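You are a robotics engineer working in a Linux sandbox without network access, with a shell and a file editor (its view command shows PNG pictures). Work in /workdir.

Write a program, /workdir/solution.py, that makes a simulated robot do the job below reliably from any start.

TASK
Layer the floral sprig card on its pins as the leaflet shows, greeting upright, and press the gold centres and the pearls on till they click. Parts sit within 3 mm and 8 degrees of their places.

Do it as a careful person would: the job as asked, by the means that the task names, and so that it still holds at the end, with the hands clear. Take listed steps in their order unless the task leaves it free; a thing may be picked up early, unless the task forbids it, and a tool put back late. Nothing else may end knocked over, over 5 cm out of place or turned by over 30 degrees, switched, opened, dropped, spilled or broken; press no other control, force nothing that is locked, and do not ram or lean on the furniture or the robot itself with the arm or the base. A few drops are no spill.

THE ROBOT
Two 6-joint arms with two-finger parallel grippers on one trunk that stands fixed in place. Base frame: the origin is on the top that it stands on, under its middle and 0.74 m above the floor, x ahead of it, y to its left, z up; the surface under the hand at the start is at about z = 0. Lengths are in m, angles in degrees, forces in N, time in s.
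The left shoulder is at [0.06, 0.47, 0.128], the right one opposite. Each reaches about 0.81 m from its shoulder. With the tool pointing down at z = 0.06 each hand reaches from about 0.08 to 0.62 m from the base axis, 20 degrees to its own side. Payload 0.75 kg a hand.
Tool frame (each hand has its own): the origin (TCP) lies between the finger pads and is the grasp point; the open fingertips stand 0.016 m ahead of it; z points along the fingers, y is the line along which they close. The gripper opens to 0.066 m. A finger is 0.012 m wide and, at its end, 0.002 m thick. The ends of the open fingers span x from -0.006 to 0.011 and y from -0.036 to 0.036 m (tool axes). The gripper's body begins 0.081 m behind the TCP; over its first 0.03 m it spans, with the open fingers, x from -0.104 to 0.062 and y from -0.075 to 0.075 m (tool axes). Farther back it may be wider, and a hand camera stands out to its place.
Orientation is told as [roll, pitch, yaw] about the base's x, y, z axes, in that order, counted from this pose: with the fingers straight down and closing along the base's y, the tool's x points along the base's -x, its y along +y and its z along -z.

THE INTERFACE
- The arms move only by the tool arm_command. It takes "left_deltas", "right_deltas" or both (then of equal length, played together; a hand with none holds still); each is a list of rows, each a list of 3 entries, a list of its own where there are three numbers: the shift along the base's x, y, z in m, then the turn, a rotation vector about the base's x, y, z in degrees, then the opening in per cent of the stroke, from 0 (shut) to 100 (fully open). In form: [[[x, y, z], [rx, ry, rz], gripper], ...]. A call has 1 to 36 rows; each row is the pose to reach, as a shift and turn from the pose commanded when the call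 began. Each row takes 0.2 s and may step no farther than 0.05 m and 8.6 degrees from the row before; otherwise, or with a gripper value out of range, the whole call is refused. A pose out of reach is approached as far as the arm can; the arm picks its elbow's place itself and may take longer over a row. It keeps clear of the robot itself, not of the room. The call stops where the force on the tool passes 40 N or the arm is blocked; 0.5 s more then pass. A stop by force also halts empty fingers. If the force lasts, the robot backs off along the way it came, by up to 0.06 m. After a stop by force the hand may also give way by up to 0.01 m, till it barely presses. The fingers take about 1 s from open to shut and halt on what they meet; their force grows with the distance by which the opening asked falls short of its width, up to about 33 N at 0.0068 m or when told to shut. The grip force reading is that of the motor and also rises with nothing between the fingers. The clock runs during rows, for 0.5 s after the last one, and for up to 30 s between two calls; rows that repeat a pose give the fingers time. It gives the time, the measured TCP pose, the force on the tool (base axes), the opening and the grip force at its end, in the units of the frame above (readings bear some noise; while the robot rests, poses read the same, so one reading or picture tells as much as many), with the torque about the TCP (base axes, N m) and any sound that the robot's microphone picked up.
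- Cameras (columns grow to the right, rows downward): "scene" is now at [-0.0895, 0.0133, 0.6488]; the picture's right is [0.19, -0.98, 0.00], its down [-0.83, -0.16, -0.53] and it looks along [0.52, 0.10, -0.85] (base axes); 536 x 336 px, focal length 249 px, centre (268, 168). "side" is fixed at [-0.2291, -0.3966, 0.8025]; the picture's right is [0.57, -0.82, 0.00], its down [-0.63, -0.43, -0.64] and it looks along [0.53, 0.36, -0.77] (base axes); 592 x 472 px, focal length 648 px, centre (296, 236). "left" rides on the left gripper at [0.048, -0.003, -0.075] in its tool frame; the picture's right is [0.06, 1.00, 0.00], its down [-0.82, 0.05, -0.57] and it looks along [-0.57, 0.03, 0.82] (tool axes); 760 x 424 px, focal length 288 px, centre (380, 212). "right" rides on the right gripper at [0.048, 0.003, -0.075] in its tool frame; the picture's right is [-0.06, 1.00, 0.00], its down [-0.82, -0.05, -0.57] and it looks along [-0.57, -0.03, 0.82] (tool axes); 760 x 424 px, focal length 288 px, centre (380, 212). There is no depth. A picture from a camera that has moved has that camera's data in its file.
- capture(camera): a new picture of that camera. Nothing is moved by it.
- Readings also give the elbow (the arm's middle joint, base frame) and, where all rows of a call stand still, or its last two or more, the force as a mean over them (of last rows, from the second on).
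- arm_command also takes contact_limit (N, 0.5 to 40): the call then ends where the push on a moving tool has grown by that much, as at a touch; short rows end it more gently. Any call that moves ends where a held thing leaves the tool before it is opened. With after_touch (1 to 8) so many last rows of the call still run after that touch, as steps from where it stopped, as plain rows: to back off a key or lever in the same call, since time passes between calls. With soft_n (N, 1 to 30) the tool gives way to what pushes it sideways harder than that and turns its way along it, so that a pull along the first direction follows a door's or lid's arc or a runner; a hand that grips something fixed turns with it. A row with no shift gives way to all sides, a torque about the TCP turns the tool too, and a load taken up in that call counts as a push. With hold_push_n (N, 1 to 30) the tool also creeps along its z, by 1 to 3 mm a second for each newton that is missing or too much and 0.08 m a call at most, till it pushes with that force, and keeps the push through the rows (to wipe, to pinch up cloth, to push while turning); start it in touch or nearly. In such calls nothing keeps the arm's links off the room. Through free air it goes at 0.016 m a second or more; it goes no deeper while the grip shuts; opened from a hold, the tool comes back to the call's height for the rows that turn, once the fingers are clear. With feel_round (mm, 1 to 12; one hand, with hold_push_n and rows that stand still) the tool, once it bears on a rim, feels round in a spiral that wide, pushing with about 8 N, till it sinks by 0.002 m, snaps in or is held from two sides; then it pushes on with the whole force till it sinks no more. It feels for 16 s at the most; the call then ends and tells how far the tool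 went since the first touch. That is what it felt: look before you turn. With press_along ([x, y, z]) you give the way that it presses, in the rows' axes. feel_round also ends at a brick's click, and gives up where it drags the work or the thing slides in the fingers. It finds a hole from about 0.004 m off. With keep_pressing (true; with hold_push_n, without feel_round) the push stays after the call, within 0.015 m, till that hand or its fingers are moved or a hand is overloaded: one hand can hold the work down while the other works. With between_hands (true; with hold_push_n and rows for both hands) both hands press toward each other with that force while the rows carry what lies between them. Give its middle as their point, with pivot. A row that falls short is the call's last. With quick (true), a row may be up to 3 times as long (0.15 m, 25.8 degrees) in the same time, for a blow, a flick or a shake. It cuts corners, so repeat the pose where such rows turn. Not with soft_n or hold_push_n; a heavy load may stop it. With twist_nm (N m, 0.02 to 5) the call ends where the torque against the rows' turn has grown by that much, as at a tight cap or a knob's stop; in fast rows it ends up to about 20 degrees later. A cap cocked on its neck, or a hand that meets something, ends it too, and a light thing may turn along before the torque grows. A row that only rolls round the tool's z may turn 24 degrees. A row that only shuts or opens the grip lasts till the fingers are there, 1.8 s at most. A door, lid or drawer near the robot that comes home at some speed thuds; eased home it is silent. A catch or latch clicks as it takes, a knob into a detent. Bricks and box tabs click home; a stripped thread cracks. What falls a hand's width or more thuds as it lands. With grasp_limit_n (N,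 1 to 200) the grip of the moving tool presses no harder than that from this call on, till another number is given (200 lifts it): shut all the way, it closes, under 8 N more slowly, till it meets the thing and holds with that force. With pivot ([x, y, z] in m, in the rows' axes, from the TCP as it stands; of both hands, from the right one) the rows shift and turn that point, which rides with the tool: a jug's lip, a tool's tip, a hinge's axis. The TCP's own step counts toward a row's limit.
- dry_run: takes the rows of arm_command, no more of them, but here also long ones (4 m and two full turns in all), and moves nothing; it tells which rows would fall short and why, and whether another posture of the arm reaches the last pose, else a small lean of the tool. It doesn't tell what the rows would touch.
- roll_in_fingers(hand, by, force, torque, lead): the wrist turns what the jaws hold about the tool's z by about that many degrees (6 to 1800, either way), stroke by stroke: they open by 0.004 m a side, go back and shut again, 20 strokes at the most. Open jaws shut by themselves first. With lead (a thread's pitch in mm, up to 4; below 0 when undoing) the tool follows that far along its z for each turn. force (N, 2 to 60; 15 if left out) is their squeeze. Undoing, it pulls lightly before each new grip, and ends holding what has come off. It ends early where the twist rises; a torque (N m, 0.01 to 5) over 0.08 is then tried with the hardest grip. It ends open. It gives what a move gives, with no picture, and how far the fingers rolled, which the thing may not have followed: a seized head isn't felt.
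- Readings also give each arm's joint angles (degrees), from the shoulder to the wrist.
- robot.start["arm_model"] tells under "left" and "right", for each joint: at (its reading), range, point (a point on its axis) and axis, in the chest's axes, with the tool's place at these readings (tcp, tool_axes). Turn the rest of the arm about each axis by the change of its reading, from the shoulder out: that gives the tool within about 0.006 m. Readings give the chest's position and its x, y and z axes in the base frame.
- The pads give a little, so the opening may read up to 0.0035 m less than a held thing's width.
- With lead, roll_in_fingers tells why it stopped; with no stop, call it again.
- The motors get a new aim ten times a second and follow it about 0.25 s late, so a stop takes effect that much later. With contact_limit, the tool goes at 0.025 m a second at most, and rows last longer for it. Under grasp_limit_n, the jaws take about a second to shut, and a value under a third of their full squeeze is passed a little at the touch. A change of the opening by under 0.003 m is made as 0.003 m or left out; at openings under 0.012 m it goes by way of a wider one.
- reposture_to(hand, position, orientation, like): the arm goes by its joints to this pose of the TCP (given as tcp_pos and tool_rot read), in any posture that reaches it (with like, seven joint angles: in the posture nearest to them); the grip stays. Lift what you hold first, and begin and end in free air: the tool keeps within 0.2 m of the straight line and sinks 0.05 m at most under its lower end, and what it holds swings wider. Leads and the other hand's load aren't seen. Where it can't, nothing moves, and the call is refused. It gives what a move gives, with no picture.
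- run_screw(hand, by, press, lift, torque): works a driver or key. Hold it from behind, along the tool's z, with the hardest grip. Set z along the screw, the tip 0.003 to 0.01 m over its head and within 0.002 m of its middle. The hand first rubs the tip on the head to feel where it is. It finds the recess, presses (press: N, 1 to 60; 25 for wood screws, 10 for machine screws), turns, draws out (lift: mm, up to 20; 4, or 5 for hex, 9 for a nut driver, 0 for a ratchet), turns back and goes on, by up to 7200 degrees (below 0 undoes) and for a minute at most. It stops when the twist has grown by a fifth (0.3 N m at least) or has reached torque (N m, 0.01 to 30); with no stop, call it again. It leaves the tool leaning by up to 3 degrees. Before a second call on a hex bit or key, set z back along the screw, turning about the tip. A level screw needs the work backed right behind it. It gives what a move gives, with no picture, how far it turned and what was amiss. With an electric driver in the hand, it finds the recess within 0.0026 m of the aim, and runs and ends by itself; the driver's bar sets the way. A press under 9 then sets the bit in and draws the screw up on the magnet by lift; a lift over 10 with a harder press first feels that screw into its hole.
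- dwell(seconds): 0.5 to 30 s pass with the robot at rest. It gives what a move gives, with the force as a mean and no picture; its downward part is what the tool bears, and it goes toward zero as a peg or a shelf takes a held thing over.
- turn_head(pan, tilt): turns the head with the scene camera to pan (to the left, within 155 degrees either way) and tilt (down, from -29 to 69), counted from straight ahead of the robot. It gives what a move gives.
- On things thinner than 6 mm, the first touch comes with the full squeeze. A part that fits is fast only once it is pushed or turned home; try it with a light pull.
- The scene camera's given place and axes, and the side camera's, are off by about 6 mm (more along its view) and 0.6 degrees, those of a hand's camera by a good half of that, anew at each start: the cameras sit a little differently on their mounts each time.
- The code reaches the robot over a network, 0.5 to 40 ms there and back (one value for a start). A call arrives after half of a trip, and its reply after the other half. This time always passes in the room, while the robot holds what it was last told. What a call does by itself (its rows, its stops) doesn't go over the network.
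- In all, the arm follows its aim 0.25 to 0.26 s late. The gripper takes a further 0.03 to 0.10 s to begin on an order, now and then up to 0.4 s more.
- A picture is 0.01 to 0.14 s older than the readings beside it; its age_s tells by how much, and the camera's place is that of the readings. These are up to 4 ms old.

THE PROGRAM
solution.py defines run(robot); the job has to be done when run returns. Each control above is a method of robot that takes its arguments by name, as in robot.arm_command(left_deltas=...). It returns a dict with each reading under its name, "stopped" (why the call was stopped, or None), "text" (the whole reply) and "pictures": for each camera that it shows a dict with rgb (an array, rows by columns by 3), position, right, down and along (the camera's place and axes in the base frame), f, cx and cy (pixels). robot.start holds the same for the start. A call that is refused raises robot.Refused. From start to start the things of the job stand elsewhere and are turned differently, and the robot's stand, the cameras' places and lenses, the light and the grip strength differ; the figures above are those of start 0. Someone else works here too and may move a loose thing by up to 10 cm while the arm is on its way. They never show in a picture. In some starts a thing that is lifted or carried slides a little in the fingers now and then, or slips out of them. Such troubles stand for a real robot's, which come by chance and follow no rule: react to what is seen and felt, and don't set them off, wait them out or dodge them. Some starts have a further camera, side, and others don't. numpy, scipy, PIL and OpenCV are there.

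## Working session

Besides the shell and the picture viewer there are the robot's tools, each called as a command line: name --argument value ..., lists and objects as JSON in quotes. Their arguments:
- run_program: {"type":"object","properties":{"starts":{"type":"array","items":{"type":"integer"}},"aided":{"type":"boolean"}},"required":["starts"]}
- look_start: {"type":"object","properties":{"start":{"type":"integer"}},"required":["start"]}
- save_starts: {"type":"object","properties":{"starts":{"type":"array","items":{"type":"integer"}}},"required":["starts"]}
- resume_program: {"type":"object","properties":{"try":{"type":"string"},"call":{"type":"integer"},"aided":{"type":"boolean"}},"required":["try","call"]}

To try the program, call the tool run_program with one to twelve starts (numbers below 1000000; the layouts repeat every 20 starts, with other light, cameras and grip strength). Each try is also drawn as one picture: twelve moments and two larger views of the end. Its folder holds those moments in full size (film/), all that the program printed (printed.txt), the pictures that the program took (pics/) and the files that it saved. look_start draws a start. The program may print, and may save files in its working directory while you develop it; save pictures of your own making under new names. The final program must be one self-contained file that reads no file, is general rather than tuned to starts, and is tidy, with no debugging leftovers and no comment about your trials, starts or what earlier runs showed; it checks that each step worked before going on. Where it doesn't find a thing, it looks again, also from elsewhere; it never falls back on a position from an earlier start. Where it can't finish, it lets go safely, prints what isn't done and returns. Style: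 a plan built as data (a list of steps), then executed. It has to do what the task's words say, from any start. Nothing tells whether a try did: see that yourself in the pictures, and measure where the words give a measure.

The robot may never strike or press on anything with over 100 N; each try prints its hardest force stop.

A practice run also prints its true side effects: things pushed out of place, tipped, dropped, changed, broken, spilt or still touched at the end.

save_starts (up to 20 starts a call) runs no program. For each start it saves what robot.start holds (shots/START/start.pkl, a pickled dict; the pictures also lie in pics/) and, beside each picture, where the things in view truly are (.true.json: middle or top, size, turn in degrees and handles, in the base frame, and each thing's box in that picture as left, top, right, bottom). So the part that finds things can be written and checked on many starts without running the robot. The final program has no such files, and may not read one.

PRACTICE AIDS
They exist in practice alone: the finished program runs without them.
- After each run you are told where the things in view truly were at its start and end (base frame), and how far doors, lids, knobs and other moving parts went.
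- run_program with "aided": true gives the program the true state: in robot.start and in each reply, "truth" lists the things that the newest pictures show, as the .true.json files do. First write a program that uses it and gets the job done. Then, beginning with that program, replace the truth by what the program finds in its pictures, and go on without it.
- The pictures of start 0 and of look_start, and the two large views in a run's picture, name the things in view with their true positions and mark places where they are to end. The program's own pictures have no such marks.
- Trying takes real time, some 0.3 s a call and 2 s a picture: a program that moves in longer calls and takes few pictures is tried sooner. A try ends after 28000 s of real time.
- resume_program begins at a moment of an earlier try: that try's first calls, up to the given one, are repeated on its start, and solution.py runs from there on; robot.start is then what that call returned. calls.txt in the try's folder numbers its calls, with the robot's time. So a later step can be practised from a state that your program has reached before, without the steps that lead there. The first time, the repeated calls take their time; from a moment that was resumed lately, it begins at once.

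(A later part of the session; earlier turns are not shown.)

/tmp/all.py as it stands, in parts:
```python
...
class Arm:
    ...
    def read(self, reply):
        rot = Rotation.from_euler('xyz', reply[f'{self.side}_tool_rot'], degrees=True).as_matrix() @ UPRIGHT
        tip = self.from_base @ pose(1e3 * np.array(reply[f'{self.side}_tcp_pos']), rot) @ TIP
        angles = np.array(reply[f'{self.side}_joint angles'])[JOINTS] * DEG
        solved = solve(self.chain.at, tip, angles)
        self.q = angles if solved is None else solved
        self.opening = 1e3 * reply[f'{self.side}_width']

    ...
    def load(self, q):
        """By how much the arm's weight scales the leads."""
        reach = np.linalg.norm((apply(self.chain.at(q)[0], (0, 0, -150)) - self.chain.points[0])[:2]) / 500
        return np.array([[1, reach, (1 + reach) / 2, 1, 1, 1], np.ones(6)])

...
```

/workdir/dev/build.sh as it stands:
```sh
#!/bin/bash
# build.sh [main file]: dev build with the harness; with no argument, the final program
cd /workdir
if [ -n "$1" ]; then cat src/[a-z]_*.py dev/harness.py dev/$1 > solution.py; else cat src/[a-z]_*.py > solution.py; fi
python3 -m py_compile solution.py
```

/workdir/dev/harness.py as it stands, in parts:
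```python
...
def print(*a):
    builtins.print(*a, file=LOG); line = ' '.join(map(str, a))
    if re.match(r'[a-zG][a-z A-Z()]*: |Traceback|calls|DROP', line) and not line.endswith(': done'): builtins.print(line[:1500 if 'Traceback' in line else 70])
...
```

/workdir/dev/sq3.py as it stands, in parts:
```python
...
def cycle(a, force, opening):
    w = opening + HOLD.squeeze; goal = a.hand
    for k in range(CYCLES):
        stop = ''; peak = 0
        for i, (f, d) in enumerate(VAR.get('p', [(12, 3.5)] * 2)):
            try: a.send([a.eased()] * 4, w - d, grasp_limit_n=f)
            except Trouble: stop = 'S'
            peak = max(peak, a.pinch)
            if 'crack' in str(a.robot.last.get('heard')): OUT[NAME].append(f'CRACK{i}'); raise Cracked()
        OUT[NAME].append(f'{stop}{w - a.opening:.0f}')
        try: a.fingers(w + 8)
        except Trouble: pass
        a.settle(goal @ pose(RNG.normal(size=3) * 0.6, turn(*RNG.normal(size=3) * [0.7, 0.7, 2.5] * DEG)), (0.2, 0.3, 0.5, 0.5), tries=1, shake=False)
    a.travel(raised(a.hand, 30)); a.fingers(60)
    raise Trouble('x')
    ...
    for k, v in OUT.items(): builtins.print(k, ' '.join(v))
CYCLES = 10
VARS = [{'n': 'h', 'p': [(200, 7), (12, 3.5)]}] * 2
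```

```bash
cd /workdir; python3 - <<'E'
s=open('dev/sq3.py').read()
i=s.index('CYCLES = ')
s=s[:i]+"CYCLES = 10\nVARS = [{'n': 'h', 'p': [(200, 7), (12, 3.5)]}] * 2\n"
open('dev/sq3.py','w').write(s)
E
dev/build.sh sq3.py; ls runs | tail -5; cat src/e_bench*
```

```text
046_start53
047_start38
047_start39
047_start40
047_start41


# ---------------------------------------------------------------- keeping track of things

FROM_BASE = pose(rot=turn(z=90 * DEG))
BARE_MAT = np.array([(x, y, MAT_TOP) for x in range(-330, 331, 6) for y in range(-82, 183, 6)
                     if abs(y) > 75 or x > 100 or -135 < x < -100])
# How far a held thing may have moved since the last look, along and about the tool's axes.
CREPT, PUSHED, SLIPPED = (np.diag(np.square(np.multiply(deviations, [1, 1, 1, DEG, DEG, DEG]))) for deviations in (
    (0.15, 0.05, 0.1, 0.5, 0.7, 0.7), (0.7, 0.1, 0.8, 2, 3, 1.5), (1.2, 0.2, 2.5, 4, 10, 8)))


def alike(one, other):
    """Whether one thing's colours could be taken for the other's."""
    return one.colour == other.colour or {one.colour, other.colour} in ({'gold', 'yellow'}, {'pearl', 'navy'}, {'pearl', 'white'})


class Bench:
    """The arms, the cameras, and what they have shown of the kit."""

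    def __init__(self, robot):
        self.robot, self.things = robot, kit()
        self.card, self.mat, self.panel = (self.things[name] for name in ('card', 'mat', 'panel'))
        self.arms = {side: Arm(robot, side, FROM_BASE) for side in ('left', 'right')}
        self.ring = None                # the print on the laid panel
        self.rough = set()              # things that have yet to be seen closely
        self.fixtures = np.array([(x, y, z) for x, y, top in PINS.values() for z in (20, top)])    # of pins and bare stands

    def picture(self, camera):
        return self.robot.capture(camera=camera)['pictures'][camera]

    def parts(self):
        return [thing for thing in self.things.values() if thing not in (self.card, self.mat)]

    def known(self, besides=None):
        """The parts that lie in known places."""
        held = [arm.held for arm in self.arms.values()]
        return [thing for thing in self.parts() if thing.pose is not None and thing not in held and thing is not besides]

    def lookalikes(self, thing):
        """The parts that could be taken for the thing, but are known to be others."""
        return [other for other in self.known(thing)
                if alike(thing, other) and (other not in self.rough or other.shape is thing.shape)]

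    def floor(self, point):
        """The height of the top under that point."""
        if np.all(abs(point[:2]) < (85, 60)):
            return PANEL_TOP if self.panel.placed else CARD_TOP
        return MAT_TOP * np.all(abs(point[:2] - self.mat.pose[:2, 3]) < (340, 140))

    def take(self, arm, thing):
        """Notes that the thing has left its place in that hand."""
        if thing.rest > MAT_TOP and not any(thing.slack):
            post = apply(thing.pose, at_height(circle(7, np.arange(12) * np.pi / 6), 0))
            self.fixtures = np.vstack([self.fixtures, post if len(thing.shape.holes) == 1 else thing.footprint()])
        arm.held, arm.first_grip, arm.misses, thing.placed = thing, arm.grip, 0, False

    def handiest(self, point, obstacles=np.zeros((0, 3))):
        """The arm that is best brought to that point, pointing down, and its hand's pose there."""
        def effort(way):
            arm, goal = way
            return arm.strain(goal, 0, obstacles) + np.linalg.norm(difference(goal, arm.hand) / [400, 400, 400, 4, 4, 4])

        return min(product(self.arms.values(), (down(point, yaw * 15 * DEG) for yaw in range(24))), key=effort)

    @staticmethod
    def park(arm):
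        """Takes the hand up and aside, out of the head's view and the other hand's way."""
        hand, shoulder = arm.hand, arm.chain.points[0]
        aside = down((0.85 * shoulder[0] + 0.15 * arm.from_base[0, 3], shoulder[1] + 290, 170), -90 * DEG)
        if np.linalg.norm((aside - hand)[:3, 3]) > 30:
            arm.travel(*[raised(hand, 45)] * int(hand[2, 3] < 70 and arm.posture(raised(hand, 45)) is not None), aside)
        arm.anchor()

    def make_way(self, arm):
        for other in self.arms.values():
            if other is not arm and abs(other.hand[0, 3]) < 330:
                self.park(other)

    def get_ready(self):
        """Finds the card and the kit, and learns where the hands truly are."""
        for arm in self.arms.values():
            self.park(arm)
        self.survey(*self.find_card())
        for arm in self.arms.values():
            self.find_fingers(arm)
            self.take_bearings(arm)
            self.tour(arm)

    def find_card(self):
        """Makes the card's frame that of the arms. Returns the head's picture and its camera's pose."""
        for pan, tilt_down in ((0, 60), (20, 55), (-20, 55), (0, 45)):
            self.robot.turn_head(pan=pan, tilt=tilt_down)
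            picture = self.picture('scene')
            view = View(picture, grey_of(picture['rgb']), FROM_BASE @ camera_pose(picture))
            score, where = spot(view, self.card, np.array([0, 300]), (350, 250), CARD_TOP)
            if score > 0.5:
                from_base = inverse(raised(where, -CARD_TOP)) @ FROM_BASE
                for side, old in list(self.arms.items()):
                    arm = self.arms[side] = Arm(self.robot, side, from_base)
                    arm.q, arm.order = old.q, old.order
                self.card.pose, self.card.doubt = pose((0, 0, CARD_TOP)), spread(0, 0, 0, 0)
                self.mat.pose, self.mat.doubt = pose((0, 50, 0)), spread(10, 0, 0, 2)
                return picture, from_base @ camera_pose(picture)
        raise Trouble('the card was not found')

    def survey(self, picture, camera):
        """Seeks the cut-outs in the head's picture, in which the caps are too small to tell."""
        view = View(picture, grey_of(picture['rgb']), camera)
        view.balance(BARE_MAT)
        align(view, [self.card, self.mat], spread(15, 5, 0.6, 3), np.zeros(3), reaches_for(14))
        self.mat.doubt = spread(2, 0, 0, 0.4)
        on_mat = np.zeros_like(view.free)
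        fill(on_mat, view.cover(self.mat.shape, self.mat.pose))
        fill(on_mat, view.cover(rectangle(100, 75, 0, 0), self.card.pose), 0)
        view.free *= on_mat
        for thing in self.parts():
            if isinstance(thing.shape, Flat):
                score, where = spot(view, thing, self.mat.pose[:3, 3], (330, 135), thing.rest, self.known())
                if score > 0.1:
                    thing.pose, thing.doubt = where, spread(4, 0, 0, 5)
                    self.rough.add(thing)

    def find_fingers(self, arm):
        """Learns how the camera sits on the hand from the outline of the open fingers."""
        self.make_way(arm)
        for x, y in ((120, 60), (200, 40), (0, 20)):
            arm.travel(down((x * np.sign(arm.chain.points[0, 0]), y, 150), -90 * DEG), opening=STROKE)
            picture = self.picture(arm.side)
            arm.grey = grey_of(picture['rgb'])
            view = View(picture, arm.grey, inverse(arm.chain.at(arm.q)[0]) @ arm.from_base @ camera_pose(picture))
            fingers = Thing('fingers', 'dark', Fingers(arm.opening), 0, np.eye(4), spread(0, 0, 0, 0))
            if align(view, [fingers], spread(4, 4, 0.35, 0.35), view.camera[:3, 3], reaches_for(40))[2][fingers].good(0.7):
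                arm.mount = view.camera
                return
        raise Trouble(f'the {arm.side} camera does not show its fingers')

    def take_bearings(self, arm):
        """Learns anew where the hand truly is, by looking at the card from two sides."""
        self.make_way(arm)
        arm.errors, side = Errors(), np.sign(arm.chain.points[0, 0])
        for x, y, z, yaw in ((20, -10, 90, 20), (60, 0, 62, 90)):
            arm.carry(down((side * x, y, z), (side * yaw - 90) * DEG))
            self.look(arm)

    def tour(self, arm):
        """Looks at the arm's half of the mat."""
        side = np.sign(arm.chain.points[0, 0])
        for x, y, z, yaw in ((170, 40, 75, 70), (150, 135, 125, 0)):
            arm.travel(down((side * x, y, z), (side * yaw - 90) * DEG))
            view = self.look(arm)
        for thing in self.parts():
            if thing.pose is None:
                self.discover(view, thing, arm.hand[:3, 3], (220, 62))

    def discover(self, view, thing, middle, radius):
        """Seeks a thing whose place is unknown, lying as it was laid out, in a picture from a hand."""
        score, thing.pose = spot(view, thing, middle, radius, thing.rest, self.lookalikes(thing))
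        if score > 0.25 and self.examine(view, thing, 8):
            self.rough.add(thing)
        else:
            thing.pose = None

    def search(self, thing):
        """Seeks a lost thing where it has been, then all over the mat. Returns whether it was found."""
        if any(self.locate(thing, place) for place in thing.trail):
            return True
        others, last = self.lookalikes(thing), (*thing.trail, (0, 135))[0]
        stations = sorted(product((-170, 170), (135, 45, -45)), key=lambda station: np.hypot(*np.subtract(last, station)))
        for x, y in [np.clip(last, (-300, -45), (300, 135)), *stations]:
            arm, goal = self.arms['left' if x < 0 else 'right'], down((x, y, 130), np.sign(60.5 - y) * 90 * DEG)
            if arm.posture(goal) is None:
                continue
            self.make_way(arm)
            arm.carry(goal, STROKE)
            view = self.look(arm)
            for _ in range(3):
                score, where = spot(view, thing, np.array([x, y]), (220, min(110, 200 - y)), MAT_TOP, others)
                if score < 0.25:
                    break
                if self.locate(thing, where[:2, 3]):
                    return True
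                others.append(replace(thing, pose=where))
        return False

    def locate(self, thing, place):
        """Seeks a thing near that place, lying any way, in two pictures. Returns whether it was found."""
        arm, hand = self.handiest((*place, 75 + 0.7 * thing.shape.radius))
        goals, views = [hand @ pose((shift, 0, 0)) for shift in (35, -30)], []
        if any(arm.posture(goal) is None for goal in goals):
            return False
        self.make_way(arm)
        for goal in goals:
            arm.carry(goal, STROKE)
            views.append(self.look(arm))
        return self.recognise(views, thing, np.array([*place, self.floor(np.array(place))]))

    def recognise(self, views, thing, middle):
        """Gives the thing the pose near the middle that these pictures bear out, if there is one."""
        others, best, most = self.lookalikes(thing), None, 0.5
        for leaning in (False, True):
            for start in likely_poses(views, thing, middle, others, leaning) if most < 0.75 else ():
                gap = start[2, 3] - self.floor(start[:3, 3]) - thing.shape.radius * (start[2, 2] < 0.5)
                trials = [(start, (3, 8)), (start, (3, 0.1)), (raised(start, -gap), (0.1, 0.1))]
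                for where, slack in trials[:1 if leaning else 3]:
                    trial = replace(thing, pose=where, doubt=spread(2, *slack, 8), slack=np.minimum(slack, (1, 3)))
                    share = fit_all(views, trial, 10) - np.dot(trial.slack, (0.025, 0.012))
                    twins = [other.middle - trial.middle for other in others if other.shape is thing.shape]
                    apart = all(np.hypot(*twin[:2]) > 9 for twin in twins)
                    if share > most and apart and np.mean([coloured(view, trial) for view in views]) > 0.3:
                        best, most = trial, share
        if best:
            thing.pose, thing.doubt, thing.slack = best.pose, best.doubt + spread(0.5, *best.slack, 2), tuple(best.slack)
            self.rough.discard(thing)
        return bool(best)

    def look(self, arm, beside=None, touched=False):
        """Takes a picture from the hand, and refines by it where the hand and the things in view are.

        That includes what the hand holds, or what the arm beside it holds; this may have touched something.
        """
        view = View(self.picture(arm.side), arm.grey, arm.hand @ arm.mount)
        view.hide_fingers(arm.hand, arm.opening)
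        arm.grey = arm.grey + view.balance(BARE_MAT)
        if arm.held:
            doubts = (turned_doubt(doubt, arm.hand[:3, :3]) for doubt in (PUSHED if touched else CREPT, SLIPPED))
            self.see_grip(arm, view, *doubts)
        self.see_marks(arm, view.without([other.carried() for other in (arm, beside) if other and other.held]))
        view.camera = arm.hand @ arm.mount
        if beside:
            self.see_grip(beside, view, spread(1, 1, 1, 0.7), spread(8, 8, 3, 4))
        rest = view.without([other.carried() for other in (arm, beside) if other and other.held])
        for thing in self.known():
            if thing in self.rough and rest.share(thing) > 0.9 and view.distance(thing) < min(220, 1.5 * view.eye(thing.pose)[2]):
                self.examine(rest, thing, 12)
        return view

    def see_marks(self, arm, view):
        """Learns the hand's true pose from the things that are well known and show where they should."""
        hand, doubt = arm.hand, arm.doubt()
        unsure = np.sqrt(np.diag(doubt)) * view.focal
        reaches = reaches_for(4 * (unsure[:3].max() / (hand[2, 3] + 80) + unsure[3:].max()))
        fixed = [self.card, self.mat]
        marks = [self.ring if thing is self.panel and thing.placed else thing for thing in fixed + self.known()]
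        marks = [thing for thing in marks if thing and thing not in self.rough and view.share(thing) > 0]
        amiss = []
        while marks:
            trials = [replace(t, doubt=t.doubt + spread(0.06, 0, 0, 0.1) * (t not in fixed)) for t in marks]
            twist, left, matches = align(view, trials, doubt, hand[:3, 3], reaches)
            view.matches.update(zip(marks, matches.values()))
            poor = [t for t in marks if view.matches[t].shown > 20 and not view.matches[t].good(0.3, 0)]
            if not poor:
                for thing, trial in zip(marks, trials):
                    thing.pose, thing.doubt = trial.pose, trial.doubt
                if sum(match.hits for match in matches.values()) > 80:
                    self.rough.update(thing for thing in amiss if thing not in fixed and not thing.placed)
                return arm.learn(nudged(hand, twist), twist, doubt, left)
            view.camera, amiss = hand @ arm.mount, amiss + poor
            marks = [thing for thing in marks if thing not in poor]

    def check_bearings(self, arm, view):
        """Makes sure that the card, or what lies on it, was seen where it should be."""
        marks = [match for thing, match in view.matches.items() if thing is self.card or thing.placed]
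        if sum(match.hits for match in marks if match.good(0.3, 0)) <= 40:
            self.take_bearings(arm)
            raise Trouble('the card does not show where it should')

    def examine(self, view, thing, radius):
        """Seeks the thing near its last place in a picture from a hand. Returns whether it is there."""
        others = [other for other in self.known(thing) if other not in self.rough]
        clear = view.without([other for other in others if other.summit > thing.summit + 1])
        period, yaw = thing.shape.period, heading(thing.pose)
        starts = [thing.pose]
        if not thing.placed and not any(thing.slack):
            others = [other for other in others if alike(thing, other)]
            score, where = spot(clear, thing, thing.pose[:3, 3], radius, thing.pose[2, 3], others, yaw, radius / 16)
            starts += [where] * int(score > 0.15)
        elif thing.placed and len(thing.shape.holes) == 1:
            starts += [thing.pose @ pose(rot=turn(z=angle)) for angle in np.arange(8 * DEG, period - 4 * DEG, 8 * DEG)]
        best, match = None, Match()
        for slack, start in product(dict.fromkeys([thing.slack if thing.placed else (0, 0), thing.slack]), starts):
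            trial = replace(thing, pose=start, doubt=spread(1.5, *slack, 5 * (period > 1 or thing.toppled)))
            found = fit(clear, trial, 7)
            if found.good(0.45) and found.hits > 1.1 * match.hits:
                best, match = trial, found
            if match.good(0.75):
                break
        view.matches[thing] = match
        if best is None:
            return False
        thing.pose, thing.doubt = best.pose, best.doubt + spread(0.3, 0, 0, 0.3)
        self.rough.discard(thing)
        return True

    @staticmethod
    def see_grip(arm, view, creep, slip):
        """Refines the pose of the held thing, which has crept a little in the fingers or has slipped."""
        best = None
        for doubt, pixels in ((creep, 5), (slip, 20)):
            trial = arm.carried()
            trial.doubt += doubt
            match = fit(view, trial, pixels)
            if best is None or match.hits > 1.15 * view.matches[arm.held].hits + 3:
                best, view.matches[arm.held] = trial, match
        if view.matches[arm.held].good(0.3):
            arm.note_grip(best)
```

run_program --starts '[37,53,40,41]'

```text
start 37: the program ran to its end; ended at 29 s after 21 calls; force stops 0; side effects: sprig pink small broken; sprig pink small is still touched; picture: runs/048_start37/film.png
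truly, at the start (base frame, m): inked panel middle [0.198, 0.22, 0.024], turned -90.0 degrees; sprig stem middle [0.325, 0.223, 0.023], turned -90.0 degrees; leaf pair middle [0.343, -0.305, 0.022], turned -90.0 degrees; large pink blossom middle [0.255, -0.227, 0.026], turned -90.0 degrees; small pink blossom middle [0.167, -0.156, 0.025], turned -90.0 degrees; leaf pair middle [0.255, -0.305, 0.022], turned -90.0 degrees; large orange blossom middle [0.167, -0.227, 0.026], turned -90.0 degrees; small orange blossom middle [0.343, -0.156, 0.025], turned -90.0 degrees; leaf pair middle [0.167, -0.305, 0.022], turned -90.0 degrees; large yellow blossom middle [0.343, -0.227, 0.026], turned -90.0 degrees; small yellow blossom middle [0.255, -0.156, 0.025], turned -90.0 degrees; greeting banner middle [0.366, -0.01, 0.025], turned -90.0 degrees; gold flower centre middle [0.31, 0.09, 0.016], turned -90.0 degrees; gold flower centre middle [0.38, -0.086, 0.016], turned -4.0 degrees; gold flower centre middle [0.384, 0.116, 0.016], turned 64.0 degrees; white pearl middle [0.364, 0.061, 0.015], turned -107.0 degrees
truly, at the end (base frame, m): inked panel middle [0.198, 0.22, 0.024], turned -90.0 degrees; sprig stem middle [0.325, 0.223, 0.023], turned -90.0 degrees; leaf pair middle [0.343, -0.305, 0.022], turned -90.0 degrees; large pink blossom middle [0.255, -0.227, 0.026], turned -90.0 degrees; small pink blossom middle [0.167, -0.156, 0.025], turned -91.0 degrees; leaf pair middle [0.255, -0.305, 0.022], turned -90.0 degrees; large orange blossom middle [0.167, -0.227, 0.026], turned -90.0 degrees; small orange blossom middle [0.343, -0.156, 0.025], turned -90.0 degrees; leaf pair middle [0.167, -0.305, 0.022], turned -90.0 degrees; large yellow blossom middle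 [0.343, -0.227, 0.026], turned -90.0 degrees; small yellow blossom middle [0.255, -0.156, 0.025], turned -90.0 degrees; greeting banner middle [0.366, -0.01, 0.025], turned -90.0 degrees; gold flower centre middle [0.31, 0.09, 0.016], turned -90.0 degrees; gold flower centre middle [0.38, -0.086, 0.016], turned -4.0 degrees; gold flower centre middle [0.384, 0.116, 0.016], turned 64.0 degrees; white pearl middle [0.364, 0.061, 0.015], turned -107.0 degrees
h + CRACK0
calls 21 pics 6 real 26 cpu 2

start 53: the program ran to its end; ended at 29 s after 21 calls; force stops 0; side effects: sprig pink small broken; sprig pink small is still touched; picture: runs/048_start53/film.png
truly, at the start (base frame, m): inked panel middle [0.198, 0.22, 0.024], turned -90.0 degrees; sprig stem middle [0.325, 0.223, 0.023], turned -90.0 degrees; leaf pair middle [0.343, -0.305, 0.022], turned -90.0 degrees; large pink blossom middle [0.255, -0.227, 0.026], turned -90.0 degrees; small pink blossom middle [0.167, -0.156, 0.025], turned -90.0 degrees; leaf pair middle [0.255, -0.305, 0.022], turned -90.0 degrees; large orange blossom middle [0.167, -0.227, 0.026], turned -90.0 degrees; small orange blossom middle [0.343, -0.156, 0.025], turned -90.0 degrees; leaf pair middle [0.167, -0.305, 0.022], turned -90.0 degrees; large yellow blossom middle [0.343, -0.227, 0.026], turned -90.0 degrees; small yellow blossom middle [0.255, -0.156, 0.025], turned -90.0 degrees; greeting banner middle [0.366, -0.01, 0.025], turned -90.0 degrees; gold flower centre middle [0.31, 0.09, 0.016], turned -90.0 degrees; gold flower centre middle [0.367, -0.088, 0.016], turned 81.0 degrees; gold flower centre middle [0.31, -0.01, 0.016], turned -90.0 degrees; white pearl middle [0.386, -0.18, 0.015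], turned 102.0 degrees
truly, at the end (base frame, m): inked panel middle [0.198, 0.22, 0.024], turned -90.0 degrees; sprig stem middle [0.325, 0.223, 0.023], turned -90.0 degrees; leaf pair middle [0.343, -0.305, 0.022], turned -90.0 degrees; large pink blossom middle [0.255, -0.227, 0.026], turned -90.0 degrees; small pink blossom middle [0.167, -0.156, 0.025], turned -90.0 degrees; leaf pair middle [0.255, -0.305, 0.022], turned -90.0 degrees; large orange blossom middle [0.167, -0.227, 0.026], turned -90.0 degrees; small orange blossom middle [0.343, -0.156, 0.025], turned -90.0 degrees; leaf pair middle [0.167, -0.305, 0.022], turned -90.0 degrees; large yellow blossom middle [0.343, -0.227, 0.026], turned -90.0 degrees; small yellow blossom middle [0.255, -0.156, 0.025], turned -90.0 degrees; greeting banner middle [0.366, -0.01, 0.025], turned -90.0 degrees; gold flower centre middle [0.31, 0.09, 0.016], turned -90.0 degrees; gold flower centre middle [0.367, -0.088, 0.016], turned 81.0 degrees; gold flower centre middle [0.31, -0.01, 0.016], turned -90.0 degrees; white pearl middle [0.386, -0.18, 0.015], turned 102.0 degrees
h + CRACK0
calls 21 pics 6 real 25 cpu 2

start 40: the program ran to its end; ended at 29 s after 21 calls; force stops 0; side effects: sprig pink small broken; sprig pink small is still touched; picture: runs/048_start40/film.png
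truly, at the start (base frame, m): inked panel middle [0.198, 0.22, 0.024], turned -90.0 degrees; sprig stem middle [0.325, 0.223, 0.023], turned -90.0 degrees; leaf pair middle [0.343, -0.305, 0.022], turned -90.0 degrees; large pink blossom middle [0.255, -0.227, 0.026], turned -90.0 degrees; small pink blossom middle [0.167, -0.156, 0.025], turned -90.0 degrees; leaf pair middle [0.255, -0.305, 0.022], turned -90.0 degrees; large orange blossom middle [0.167, -0.227, 0.026], turned -90.0 degrees; small orange blossom middle [0.343, -0.156, 0.025], turned -90.0 degrees; leaf pair middle [0.167, -0.305, 0.022], turned -90.0 degrees; large yellow blossom middle [0.343, -0.227, 0.026], turned -90.0 degrees; small yellow blossom middle [0.255, -0.156, 0.025], turned -90.0 degrees; greeting banner middle [0.366, -0.01, 0.025], turned -90.0 degrees; gold flower centre middle [0.355, -0.097, 0.016], turned 70.0 degrees; gold flower centre middle [0.387, -0.114, 0.016], turned -179.0 degrees; gold flower centre middle [0.31, -0.01, 0.016], turned -90.0 degrees; white pearl middle [0.38, 0.124, 0.015], turned 123.0 degrees
truly, at the end (base frame, m): inked panel middle [0.198, 0.22, 0.024], turned -90.0 degrees; sprig stem middle [0.325, 0.223, 0.023], turned -90.0 degrees; leaf pair middle [0.343, -0.305, 0.022], turned -90.0 degrees; large pink blossom middle [0.255, -0.227, 0.026], turned -90.0 degrees; small pink blossom middle [0.167, -0.156, 0.025], turned -91.0 degrees; leaf pair middle [0.255, -0.305, 0.022], turned -90.0 degrees; large orange blossom middle [0.167, -0.227, 0.026], turned -90.0 degrees; small orange blossom middle [0.343, -0.156, 0.025], turned -90.0 degrees; leaf pair middle [0.167, -0.305, 0.022], turned -90.0 degrees; large yellow blossom middle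 [0.343, -0.227, 0.026], turned -90.0 degrees; small yellow blossom middle [0.255, -0.156, 0.025], turned -90.0 degrees; greeting banner middle [0.366, -0.01, 0.025], turned -90.0 degrees; gold flower centre middle [0.355, -0.097, 0.016], turned 70.0 degrees; gold flower centre middle [0.387, -0.114, 0.016], turned -179.0 degrees; gold flower centre middle [0.31, -0.01, 0.016], turned -90.0 degrees; white pearl middle [0.38, 0.124, 0.015], turned 123.0 degrees
h + CRACK0
calls 21 pics 6 real 26 cpu 2

start 41: the program ran to its end; ended at 277 s after 212 calls; force stops 0; side effects: none; picture: runs/048_start41/film.png
truly, at the start (base frame, m): inked panel middle [0.198, 0.22, 0.024], turned -90.0 degrees; sprig stem middle [0.325, 0.223, 0.023], turned -90.0 degrees; leaf pair middle [0.343, -0.305, 0.022], turned -90.0 degrees; large pink blossom middle [0.255, -0.227, 0.026], turned -90.0 degrees; small pink blossom middle [0.167, -0.156, 0.025], turned -90.0 degrees; leaf pair middle [0.255, -0.305, 0.022], turned -90.0 degrees; large orange blossom middle [0.167, -0.227, 0.026], turned -90.0 degrees; small orange blossom middle [0.343, -0.156, 0.025], turned -90.0 degrees; leaf pair middle [0.167, -0.305, 0.022], turned -90.0 degrees; large yellow blossom middle [0.343, -0.227, 0.026], turned -90.0 degrees; small yellow blossom middle [0.255, -0.156, 0.025], turned -90.0 degrees; greeting banner middle [0.366, -0.01, 0.025], turned -90.0 degrees; gold flower centre middle [0.385, 0.162, 0.016], turned 162.0 degrees; gold flower centre middle [0.31, 0.04, 0.016], turned -90.0 degrees; gold flower centre middle [0.31, -0.01, 0.016], turned -90.0 degrees; white pearl middle [0.31, -0.06, 0.015], turned -90.0 degrees
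truly, at the end (base frame, m): inked panel middle [0.198, 0.22, 0.024], turned -90.0 degrees; sprig stem middle [0.325, 0.223, 0.023], turned -90.0 degrees; leaf pair middle [0.344, -0.305, 0.022], turned -90.0 degrees; large pink blossom middle [0.255, -0.227, 0.026], turned -90.0 degrees; small pink blossom middle [0.168, -0.156, 0.025], turned -72.0 degrees; leaf pair middle [0.256, -0.305, 0.022], turned -90.0 degrees; large orange blossom middle [0.167, -0.227, 0.026], turned -90.0 degrees; small orange blossom middle [0.343, -0.156, 0.025], turned -90.0 degrees; leaf pair middle [0.168, -0.305, 0.022], turned -90.0 degrees; large yellow blossom middle [0.343, -0.227, 0.026], turned -90.0 degrees; small yellow blossom middle [0.255, -0.156, 0.025], turned -90.0 degrees; greeting banner middle [0.366, -0.01, 0.025], turned -90.0 degrees; gold flower centre middle [0.385, 0.162, 0.016], turned 162.0 degrees; gold flower centre middle [0.31, 0.04, 0.016], turned -90.0 degrees; gold flower centre middle [0.31, -0.01, 0.016], turned -90.0 degrees; white pearl middle [0.31, -0.06, 0.015], turned -90.0 degrees
h + 2 2 2 2 2 2 2 2 3 3 - 2 2 2 2 2 2 3 2 2 3 - 3 2 2 3 3 3 2 2 2 3 - 3 3 2 3 2 2 3 3 3 3
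calls 212 pics 12 real 396 cpu 4
```

```bash
cd /workdir; for d in runs/04[2-8]_*; do echo "$d: $(grep -v '^calls' $d/printed.txt | tr '\n' '|' | cut -c1-260)"; done; ls runs/048_start37; tail -4 runs/048_start37/calls.txt | cut -c1-300; cat runs/048_start37/log.txt | tail -8 | cut -c1-300
```

```text
runs/042_start37: {'c': 0} CRACK|
runs/042_start40: {'z': -3} 6 0 5 6 5 5 6 6 0 0 5 5 5 6 5 6 6 6 5 5|{'c': 0} 6 5 6 6 6 5 5 5 S5 1 5 6 6 6 5 6 6 6 4 5|{'l': 18} 6 5 5 5 5 5 6 5 6 5 6 6 6 CRACK|
runs/042_start41: {'c': 5} 4 4 S3 0 0 4 3 4 S2 S3 4 4 4 5 4 4 4 3 CRACK|
runs/042_start53: {'z': -3} CRACK|
runs/043_start37: {'c': -11} > CRACK|
runs/043_start53: {'c': -11} > 5 CRACK|
runs/044_start37: {'p': [(6, 3.5), (6, 3.5), (6, 3.5)]} 5 4 4 CRACK1|
runs/044_start53: {'p': [(6, 3.5), (6, 3.5), (6, 3.5)]} 4 S4 4 0 0 3 4 3 4 CRACK1|
runs/045_start37: {'r': 7} + CRACK0|
runs/045_start53: {'r': 7} - 5 CRACK1|
runs/046_start37: g1 + 2/1/1.2 S0/0/1.8 0/0/3.7 0/0/3.7 1/1/3.3 2/1/2.8 2/1/3.1 1/1/2.8 1/1/3.3 1/1/3.3 1/0/2.8 1/1/3.3 + 1/0/2.6 1/1/3.3 0/0/2.0 2/2/3.3 1/1/2.8 1/1/3.3 1/1/2.8 1/1/3.3 0/0/2.8 1/0/3.3 1/1/2.8 2/2/3.3 - 2/2/2.4 2/2/2.6 2/2/2.8 2/2/3.1 CRACK1|
runs/046_start53: g1 - S3/3/2.4 0/0/3.3 0/0/3.3 S4/4/2.4 1/1/3.0 2/2/0.7 1/1/0.4 2/2/1.0 2/2/0.4 1/0/-0.0 1/1/-0.0 1/1/0.7 - CRACK1|
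runs/047_start38: g + S2 S3 4 4 1 S2 CRACK1|
runs/047_start39: g + S2 3 3 S2 2 S3 S2 S2 2 2 + 2 CRACK1|
runs/047_start40: g + S2 4 2 3 3 3 S2 2 CRACK1|
runs/047_start41: g + CRACK1|
runs/048_start37: h + CRACK0|
runs/048_start40: h + CRACK0|
runs/048_start41: h + 2 2 2 2 2 2 2 2 3 3 - 2 2 2 2 2 2 3 2 2 3 - 3 2 2 3 3 3 2 2 2 3 - 3 3 2 3 2 2 3 3 3 3|
runs/048_start53: h + CRACK0|
calls.txt
data.pkl
film
film.png
log.txt
pics
printed.txt
solution.py
18 25.4 s arm_command
19 25.4 s capture
20 27.0 s arm_command
21 28.8 s arm_command
 grasp small pink right at [144.8 -44.2  21. ] yaw -42 lean 0 width 31.4
   examine small pink True 61 65 moved [0.3 3.6 0. ] to [145.2 -40.6  21. ] [ 0.  0. -0.]
   examine small pink True 61 65 moved [-0.  0.  0.] to [145.2 -40.6  21. ] [ 0.   0.  -0.1]
   call 21 ['heard: crack']
calls 21 pics 6 real 26 cpu 2
```

```bash
cd /workdir; python3 - <<'E'
import pickle,glob,numpy as np
for d in sorted(glob.glob('runs/04[2-8]_*')):
    try: looks,moves=pickle.load(open(d+'/data.pkl','rb'))
    except Exception as e: print(d,e); continue
    print(d[5:], [(m[0],round(m[10],1)) for m in moves[-9:]])
E
grep -h "squeezed (12, 2[6-9]" runs/03[0-9]*/log.txt | awk '{print $3,$5,$7}' | tr '\n' '|' | cut -c1-1500; grep -l crack runs/0[0-3]*/log.txt
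```

```text
042_start37 [(3, 65.9), (7, 65.9), (10, 65.9), (12, 65.9), (15, 60.1), (17, 46.0), (18, 46.0), (20, 46.0), (21, 46.0)]
042_start40 [(269, 28.4), (270, 28.4), (271, 39.3), (272, 39.3), (273, 28.4), (274, 28.3), (275, 39.3), (276, 39.3), (277, 28.6)]
042_start41 [(93, 40.3), (94, 29.5), (95, 29.5), (96, 39.4), (97, 39.4), (98, 29.8), (99, 29.8), (100, 39.7), (101, 39.7)]
042_start53 [(7, 66.0), (10, 66.0), (12, 66.0), (15, 60.1), (17, 44.9), (18, 44.9), (20, 44.9), (21, 44.9), (22, 29.7)]
043_start37 [(7, 65.9), (10, 65.9), (12, 65.9), (15, 60.1), (17, 39.1), (18, 39.1), (20, 39.1), (21, 39.1), (22, 39.1)]
043_start53 [(15, 60.1), (17, 38.9), (18, 38.9), (20, 38.9), (21, 22.4), (22, 22.4), (23, 33.3), (24, 33.3), (25, 21.1)]
044_start37 [(29, 28.8), (30, 39.7), (31, 39.7), (32, 29.4), (33, 29.0), (34, 29.0), (35, 38.9), (36, 38.9), (37, 29.0)]
044_start53 [(58, 28.4), (59, 39.3), (60, 39.3), (61, 28.4), (62, 28.4), (63, 28.4), (64, 39.3), (65, 39.3), (66, 28.1)]
045_start37 [(1, 65.9), (3, 65.9), (7, 65.9), (10, 65.9), (12, 65.9), (15, 60.1), (17, 44.9), (18, 44.9), (20, 44.9)]
045_start53 [(15, 60.1), (17, 44.9), (18, 44.9), (20, 44.9), (21, 29.7), (22, 28.4), (23, 39.3), (24, 39.3), (25, 28.1)]
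046_start37 [(175, 39.5), (176, 39.5), (177, 34.4), (178, 28.3), (179, 28.3), (180, 39.5), (181, 39.5), (182, 34.4), (183, 29.2)]
046_start53 [(79, 39.9), (80, 39.9), (81, 39.9), (82, 59.7), (84, 59.7), (86, 43.9), (87, 43.9), (89, 43.9), (90, 34.7)]
047_start38 [(42, 30.0), (43, 30.0), (44, 39.0), (45, 39.0), (46, 35.1), (48, 29.1), (49, 39.0), (50, 39.0), (51, 35.1)]
047_start39 [(78, 44.3), (80, 44.3), (81, 44.3), (82, 35.3), (83, 29.6), (84, 29.6), (85, 39.5), (86, 39.5), (87, 34.6)]
047_start40 [(53, 29.5), (54, 39.6), (55, 39.6), (56, 34.7), (57, 29.3), (58, 29.5), (59, 39.6), (60, 39.6), (61, 34.6)]
047_start41 [(3, 66.0), (7, 66.0), (10, 66.0), (12, 66.0), (15, 60.1), (17, 45.0), (18, 45.0), (20, 45.0), (21, 35.0)]
048_start37 [(3, 65.9), (7, 65.9), (10, 65.9), (12, 65.9), (15, 60.1), (17, 44.9), (18, 44.9), (20, 44.9), (21, 26.0)]
048_start40 [(3, 65.9), (7, 65.9), (10, 65.9), (12, 65.9), (15, 60.1), (17, 44.9), (18, 44.9), (20, 44.9), (21, 25.5)]
048_start41 [(204, 28.8), (205, 39.7), (206, 39.7), (207, 26.7), (208, 28.8), (209, 39.7), (210, 39.7), (211, 39.7), (212, 59.8)]
048_start53 [(3, 66.0), (7, 66.0), (10, 66.0), (12, 66.0), (15, 60.1), (17, 44.9), (18, 44.9), (20, 44.9), (21, 25.4)]
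28.2054510462226) 29.6 8.9|27.889820408407722) 27.9 0.1|28.2054510462226) 30.0 7.6|27.889820408407722) 29.1 3.8|28.2054510462226) 30.2 8.6|27.889820408407722) 28.7 5.8|28.2054510462226) 29.8 9.0|27.889820408407722) 28.4 5.5|28.2054510462226) 30.1 7.5|27.889820408407722) 28.8 4.3|28.2054510462226) 30.2 8.6|27.889820408407722) 29.1 4.4|28.2054510462226) 29.9 10.3|27.889820408407722) 28.5 6.3|28.2054510462226) 29.9 8.9|27.889820408407722) 28.8 4.8|28.2054510462226) 30.0 7.4|27.889820408407722) 28.6 4.8|28.2054510462226) 29.8 8.9|27.889820408407722) 28.2 5.5|28.2054510462226) 30.2 8.8|27.889820408407722) 28.7 5.6|28.2054510462226) 30.2 8.8|27.889820408407722) 28.8 4.8|28.2054510462226) 30.0 9.9|27.889820408407722) 28.6 6.8|28.2054510462226) 30.2 8.0|27.889820408407722) 28.6 5.4|28.2054510462226) 29.7 9.1|27.889820408407722) 27.4 0.1|28.2054510462226) 29.9 10.4|27.889820408407722) 28.9 4.3|28.2054510462226) 30.0 8.2|27.889820408407722) 29.0 3.4|28.2054510462226) 30.2 8.5|27.889820408407722) 28.6 5.4|28.2054510462226) 30.2 9.6|27.889820408407722) 28.8 5.8|28.2054510462226) 29.7 9.7|27.889820408407722) 28.3 6.2|28.2054510462226) 30.0 8.9|27.889820408407722) 28.5 5.0|28.2054510462226) 29.9 8.5|27.889820408407722) 28.8 4.9|
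runs/030_start37/log.txt
runs/032_start37/log.txt
runs/033_start37/log.txt
runs/035_start37/log.txt
runs/038_start53/log.txt
```

```bash
cd /workdir; python3 - <<'E'
import glob,re,collections,numpy as np
rows={}
for d in sorted(glob.glob('runs/0[23]*_start*')):
    try: L=open(d+'/log.txt').read().split('\n')
    except: continue
    cur=None; out=collections.OrderedDict()
    for l in L:
        m=re.match(r' grasp ([a-z ]+?)( \d)? (left|right) ',l)
        if m: cur=m.group(1)
        m=re.match(r'  squeezed \((.*?)\) opening ([\d.]+) pinch ([-\d.]+)',l)
        if m: out.setdefault(cur or 'panel',(float(m.group(2)),float(m.group(3))))
    if 'small pink' in out and int(d[5:8])>=28: rows[d[5:]]=out
for k,o in rows.items():
    print(k[:3],k[9:].rjust(3),' '.join(f"{o[n][0]:5.1f}/{o[n][1]:4.1f}" if n in o else ' '*10 for n in ('panel','leaves','large orange','large yellow','small pink','small orange','small yellow','centre')))
E
```

```text
029  23   1.0/29.2  14.1/ 5.0  31.8/ 1.7  29.8/10.3  28.5/ 5.9  24.6/ 8.4  21.9/10.0  12.2/16.9
029  26   0.8/32.5  13.9/ 7.1  32.5/ 1.0  30.1/ 8.4  28.8/ 4.3                                 
030  37   1.1/23.0  14.1/ 6.2  32.1/ 1.6  29.6/ 8.9  27.9/ 0.1                                 
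030  38   0.9/32.8  13.8/ 8.1  32.4/ 0.5  30.0/ 7.6  29.1/ 3.8  24.9/ 6.7  22.2/ 7.4  12.3/18.1
030  39   0.8/32.4  13.9/ 8.1  32.5/ 1.3  30.2/ 8.6  28.7/ 5.8  25.3/ 7.5  22.2/ 8.0  12.2/17.8
030  40   0.8/32.9  14.1/ 4.6  32.3/ 1.7  29.8/ 9.0  28.4/ 5.5  24.8/ 7.7  21.8/ 8.7  12.0/18.2
030  41   0.9/23.4  13.9/ 6.0  31.9/ 1.3  30.1/ 7.5  28.8/ 4.3  25.4/ 4.5  22.3/ 6.1  11.8/17.7
030  42   0.8/32.7  14.0/ 6.6  32.5/ 1.3  30.2/ 8.6  29.1/ 4.4  25.2/ 7.5  22.1/ 8.5  11.8/19.1
030  43   0.9/31.3  13.9/ 7.3  31.4/ 1.4  29.9/10.3  28.5/ 6.3  24.8/ 8.5  21.8/11.1  12.1/16.7
030  44   0.7/24.7  14.0/ 6.8  32.0/ 1.6  29.9/ 8.9  28.8/ 4.8  24.8/ 7.4  22.0/ 8.4  12.2/19.2
030  45   1.3/17.3  13.9/ 7.5  32.1/ 1.0  30.0/ 7.4  28.6/ 4.8  25.1/ 6.2  22.0/ 6.8  11.9/16.7
030  46   0.9/32.7  13.9/ 8.4  31.9/ 1.4  29.8/ 8.9  28.2/ 5.5  24.8/ 7.3  21.7/ 9.2  12.1/17.9
030  47   0.8/31.8  13.9/ 7.1  32.6/ 1.0  30.2/ 8.8  28.7/ 5.6  25.3/ 6.9  22.2/ 7.6  12.1/17.8
038  49   1.1/22.4  14.0/ 6.1  32.2/ 1.0  30.2/ 8.8  28.8/ 4.8  25.2/ 7.5  22.1/ 8.2  11.8/18.5
038  51   0.7/32.8  13.9/ 8.0  32.2/ 1.6  30.0/ 9.9  28.6/ 6.8  25.0/ 8.3  22.1/ 9.9  12.0/18.2
038  52   0.8/34.1  14.0/ 6.7  32.8/ 0.5  30.2/ 8.0  28.6/ 5.4  25.0/ 7.4  22.1/ 7.9  12.0/17.9
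038  53   0.7/32.8  13.9/ 6.4  33.0/ 0.9  29.7/ 9.1  27.4/ 0.1                                 
038  54   1.0/17.0  13.9/ 7.4  32.0/ 1.4  29.9/10.4  28.9/ 4.3  24.8/ 8.8  22.1/ 9.7  12.2/17.7
038  55   1.0/18.9  14.0/ 6.5  32.5/ 1.1  30.0/ 8.2  29.0/ 3.4  25.0/ 6.8  22.0/ 7.7  12.0/18.7
038  56   0.8/33.2  13.9/ 7.1  32.6/ 1.0  30.2/ 8.5  28.6/ 5.4  25.3/ 6.6  22.2/ 8.5  12.2/18.3
038  57   0.9/28.1  14.0/ 5.9  32.4/ 1.8  30.2/ 9.6  28.8/ 5.8  25.2/ 7.6  22.1/ 9.1  11.8/16.1
038  62   0.7/32.7  14.0/ 7.7  32.2/ 1.5  29.7/ 9.7  28.3/ 6.2  24.8/ 8.6  22.0/ 9.3  11.9/19.2
038  64   0.7/32.7  14.1/ 5.0  32.6/ 1.0  30.0/ 8.9  28.5/ 5.0  24.8/ 7.7  21.8/ 9.2  12.2/18.6
038  67   1.0/26.3  13.9/ 7.0  32.0/ 2.1  29.9/ 8.5  28.8/ 4.9  25.2/ 6.4  21.8/ 8.5  12.1/15.9
```

```bash
cd /workdir; python3 - <<'E'
s=open('dev/sq3.py').read()
i=s.index('CYCLES = ')
s=s[:i]+"CYCLES = 10\nVARS = [{'n': 'p', 'p': [(200, 1.8), (200, 1.8)]}] * 1\n"
s=s.replace("OUT[NAME].append(f'{stop}{w - a.opening:.0f}')","OUT[NAME].append(f'{stop}{w - a.opening:.1f}/{a.pinch:.0f}')").replace("OUT[NAME].append(f'CRACK{i}')","OUT[NAME].append(f'CRACK{i}{stop}{w - a.opening:.1f}/{a.pinch:.0f}')")
open('dev/sq3.py','w').write(s)
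E
dev/build.sh sq3.py
```

```text
(no output)
```

run_program --starts '[37,53,40]'

```text
start 37: the program ran to its end; ended at 29 s after 21 calls; force stops 0; side effects: sprig pink small broken; picture: runs/049_start37/film.png
truly, at the start (base frame, m): inked panel middle [0.198, 0.22, 0.024], turned -90.0 degrees; sprig stem middle [0.325, 0.223, 0.023], turned -90.0 degrees; leaf pair middle [0.343, -0.305, 0.022], turned -90.0 degrees; large pink blossom middle [0.255, -0.227, 0.026], turned -90.0 degrees; small pink blossom middle [0.167, -0.156, 0.025], turned -90.0 degrees; leaf pair middle [0.255, -0.305, 0.022], turned -90.0 degrees; large orange blossom middle [0.167, -0.227, 0.026], turned -90.0 degrees; small orange blossom middle [0.343, -0.156, 0.025], turned -90.0 degrees; leaf pair middle [0.167, -0.305, 0.022], turned -90.0 degrees; large yellow blossom middle [0.343, -0.227, 0.026], turned -90.0 degrees; small yellow blossom middle [0.255, -0.156, 0.025], turned -90.0 degrees; greeting banner middle [0.366, -0.01, 0.025], turned -90.0 degrees; gold flower centre middle [0.31, 0.09, 0.016], turned -90.0 degrees; gold flower centre middle [0.38, -0.086, 0.016], turned -4.0 degrees; gold flower centre middle [0.384, 0.116, 0.016], turned 64.0 degrees; white pearl middle [0.364, 0.061, 0.015], turned -107.0 degrees
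truly, at the end (base frame, m): inked panel middle [0.198, 0.22, 0.024], turned -90.0 degrees; sprig stem middle [0.325, 0.223, 0.023], turned -90.0 degrees; leaf pair middle [0.343, -0.305, 0.022], turned -90.0 degrees; large pink blossom middle [0.255, -0.227, 0.026], turned -90.0 degrees; small pink blossom middle [0.167, -0.157, 0.025], turned -90.0 degrees; leaf pair middle [0.255, -0.305, 0.022], turned -90.0 degrees; large orange blossom middle [0.167, -0.227, 0.026], turned -90.0 degrees; small orange blossom middle [0.343, -0.156, 0.025], turned -90.0 degrees; leaf pair middle [0.167, -0.305, 0.022], turned -90.0 degrees; large yellow blossom middle [0.343, -0.227, 0.026], turned -90.0 degrees; small yellow blossom middle [0.255, -0.156, 0.025], turned -90.0 degrees; greeting banner middle [0.366, -0.01, 0.025], turned -90.0 degrees; gold flower centre middle [0.31, 0.09, 0.016], turned -90.0 degrees; gold flower centre middle [0.38, -0.086, 0.016], turned -4.0 degrees; gold flower centre middle [0.384, 0.116, 0.016], turned 64.0 degrees; white pearl middle [0.364, 0.061, 0.015], turned -107.0 degrees
p + CRACK0S2.2/1
calls 21 pics 6 real 25 cpu 2

start 53: the program ran to its end; ended at 30 s after 22 calls; force stops 0; side effects: sprig pink small broken; picture: runs/049_start53/film.png
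truly, at the start (base frame, m): inked panel middle [0.198, 0.22, 0.024], turned -90.0 degrees; sprig stem middle [0.325, 0.223, 0.023], turned -90.0 degrees; leaf pair middle [0.343, -0.305, 0.022], turned -90.0 degrees; large pink blossom middle [0.255, -0.227, 0.026], turned -90.0 degrees; small pink blossom middle [0.167, -0.156, 0.025], turned -90.0 degrees; leaf pair middle [0.255, -0.305, 0.022], turned -90.0 degrees; large orange blossom middle [0.167, -0.227, 0.026], turned -90.0 degrees; small orange blossom middle [0.343, -0.156, 0.025], turned -90.0 degrees; leaf pair middle [0.167, -0.305, 0.022], turned -90.0 degrees; large yellow blossom middle [0.343, -0.227, 0.026], turned -90.0 degrees; small yellow blossom middle [0.255, -0.156, 0.025], turned -90.0 degrees; greeting banner middle [0.366, -0.01, 0.025], turned -90.0 degrees; gold flower centre middle [0.31, 0.09, 0.016], turned -90.0 degrees; gold flower centre middle [0.367, -0.088, 0.016], turned 81.0 degrees; gold flower centre middle [0.31, -0.01, 0.016], turned -90.0 degrees; white pearl middle [0.386, -0.18, 0.015], turned 102.0 degrees
truly, at the end (base frame, m): inked panel middle [0.198, 0.22, 0.024], turned -90.0 degrees; sprig stem middle [0.325, 0.223, 0.023], turned -90.0 degrees; leaf pair middle [0.343, -0.305, 0.022], turned -90.0 degrees; large pink blossom middle [0.255, -0.227, 0.026], turned -90.0 degrees; small pink blossom middle [0.166, -0.157, 0.025], turned -88.0 degrees; leaf pair middle [0.255, -0.305, 0.022], turned -90.0 degrees; large orange blossom middle [0.167, -0.227, 0.026], turned -90.0 degrees; small orange blossom middle [0.343, -0.156, 0.025], turned -90.0 degrees; leaf pair middle [0.167, -0.305, 0.022], turned -90.0 degrees; large yellow blossom middle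 [0.343, -0.227, 0.026], turned -90.0 degrees; small yellow blossom middle [0.255, -0.156, 0.025], turned -90.0 degrees; greeting banner middle [0.366, -0.01, 0.025], turned -90.0 degrees; gold flower centre middle [0.31, 0.09, 0.016], turned -90.0 degrees; gold flower centre middle [0.367, -0.088, 0.016], turned 81.0 degrees; gold flower centre middle [0.31, -0.01, 0.016], turned -90.0 degrees; white pearl middle [0.386, -0.18, 0.015], turned 102.0 degrees
p - CRACK01.4/0
calls 22 pics 6 real 26 cpu 3

start 40: the program ran to its end; ended at 28 s after 21 calls; force stops 0; side effects: sprig pink small broken; picture: runs/049_start40/film.png
truly, at the start (base frame, m): inked panel middle [0.198, 0.22, 0.024], turned -90.0 degrees; sprig stem middle [0.325, 0.223, 0.023], turned -90.0 degrees; leaf pair middle [0.343, -0.305, 0.022], turned -90.0 degrees; large pink blossom middle [0.255, -0.227, 0.026], turned -90.0 degrees; small pink blossom middle [0.167, -0.156, 0.025], turned -90.0 degrees; leaf pair middle [0.255, -0.305, 0.022], turned -90.0 degrees; large orange blossom middle [0.167, -0.227, 0.026], turned -90.0 degrees; small orange blossom middle [0.343, -0.156, 0.025], turned -90.0 degrees; leaf pair middle [0.167, -0.305, 0.022], turned -90.0 degrees; large yellow blossom middle [0.343, -0.227, 0.026], turned -90.0 degrees; small yellow blossom middle [0.255, -0.156, 0.025], turned -90.0 degrees; greeting banner middle [0.366, -0.01, 0.025], turned -90.0 degrees; gold flower centre middle [0.355, -0.097, 0.016], turned 70.0 degrees; gold flower centre middle [0.387, -0.114, 0.016], turned -179.0 degrees; gold flower centre middle [0.31, -0.01, 0.016], turned -90.0 degrees; white pearl middle [0.38, 0.124, 0.015], turned 123.0 degrees
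truly, at the end (base frame, m): inked panel middle [0.198, 0.22, 0.024], turned -90.0 degrees; sprig stem middle [0.325, 0.223, 0.023], turned -90.0 degrees; leaf pair middle [0.343, -0.305, 0.022], turned -90.0 degrees; large pink blossom middle [0.255, -0.227, 0.026], turned -90.0 degrees; small pink blossom middle [0.167, -0.155, 0.025], turned -90.0 degrees; leaf pair middle [0.255, -0.305, 0.022], turned -90.0 degrees; large orange blossom middle [0.167, -0.227, 0.026], turned -90.0 degrees; small orange blossom middle [0.343, -0.156, 0.025], turned -90.0 degrees; leaf pair middle [0.167, -0.305, 0.022], turned -90.0 degrees; large yellow blossom middle [0.343, -0.227, 0.026], turned -90.0 degrees; small yellow blossom middle [0.255, -0.156, 0.025], turned -90.0 degrees; greeting banner middle [0.366, -0.01, 0.025], turned -90.0 degrees; gold flower centre middle [0.355, -0.097, 0.016], turned 70.0 degrees; gold flower centre middle [0.387, -0.114, 0.016], turned -179.0 degrees; gold flower centre middle [0.31, -0.01, 0.016], turned -90.0 degrees; white pearl middle [0.38, 0.124, 0.015], turned 123.0 degrees
p + CRACK0S1.6/0
calls 21 pics 6 real 25 cpu 2
```

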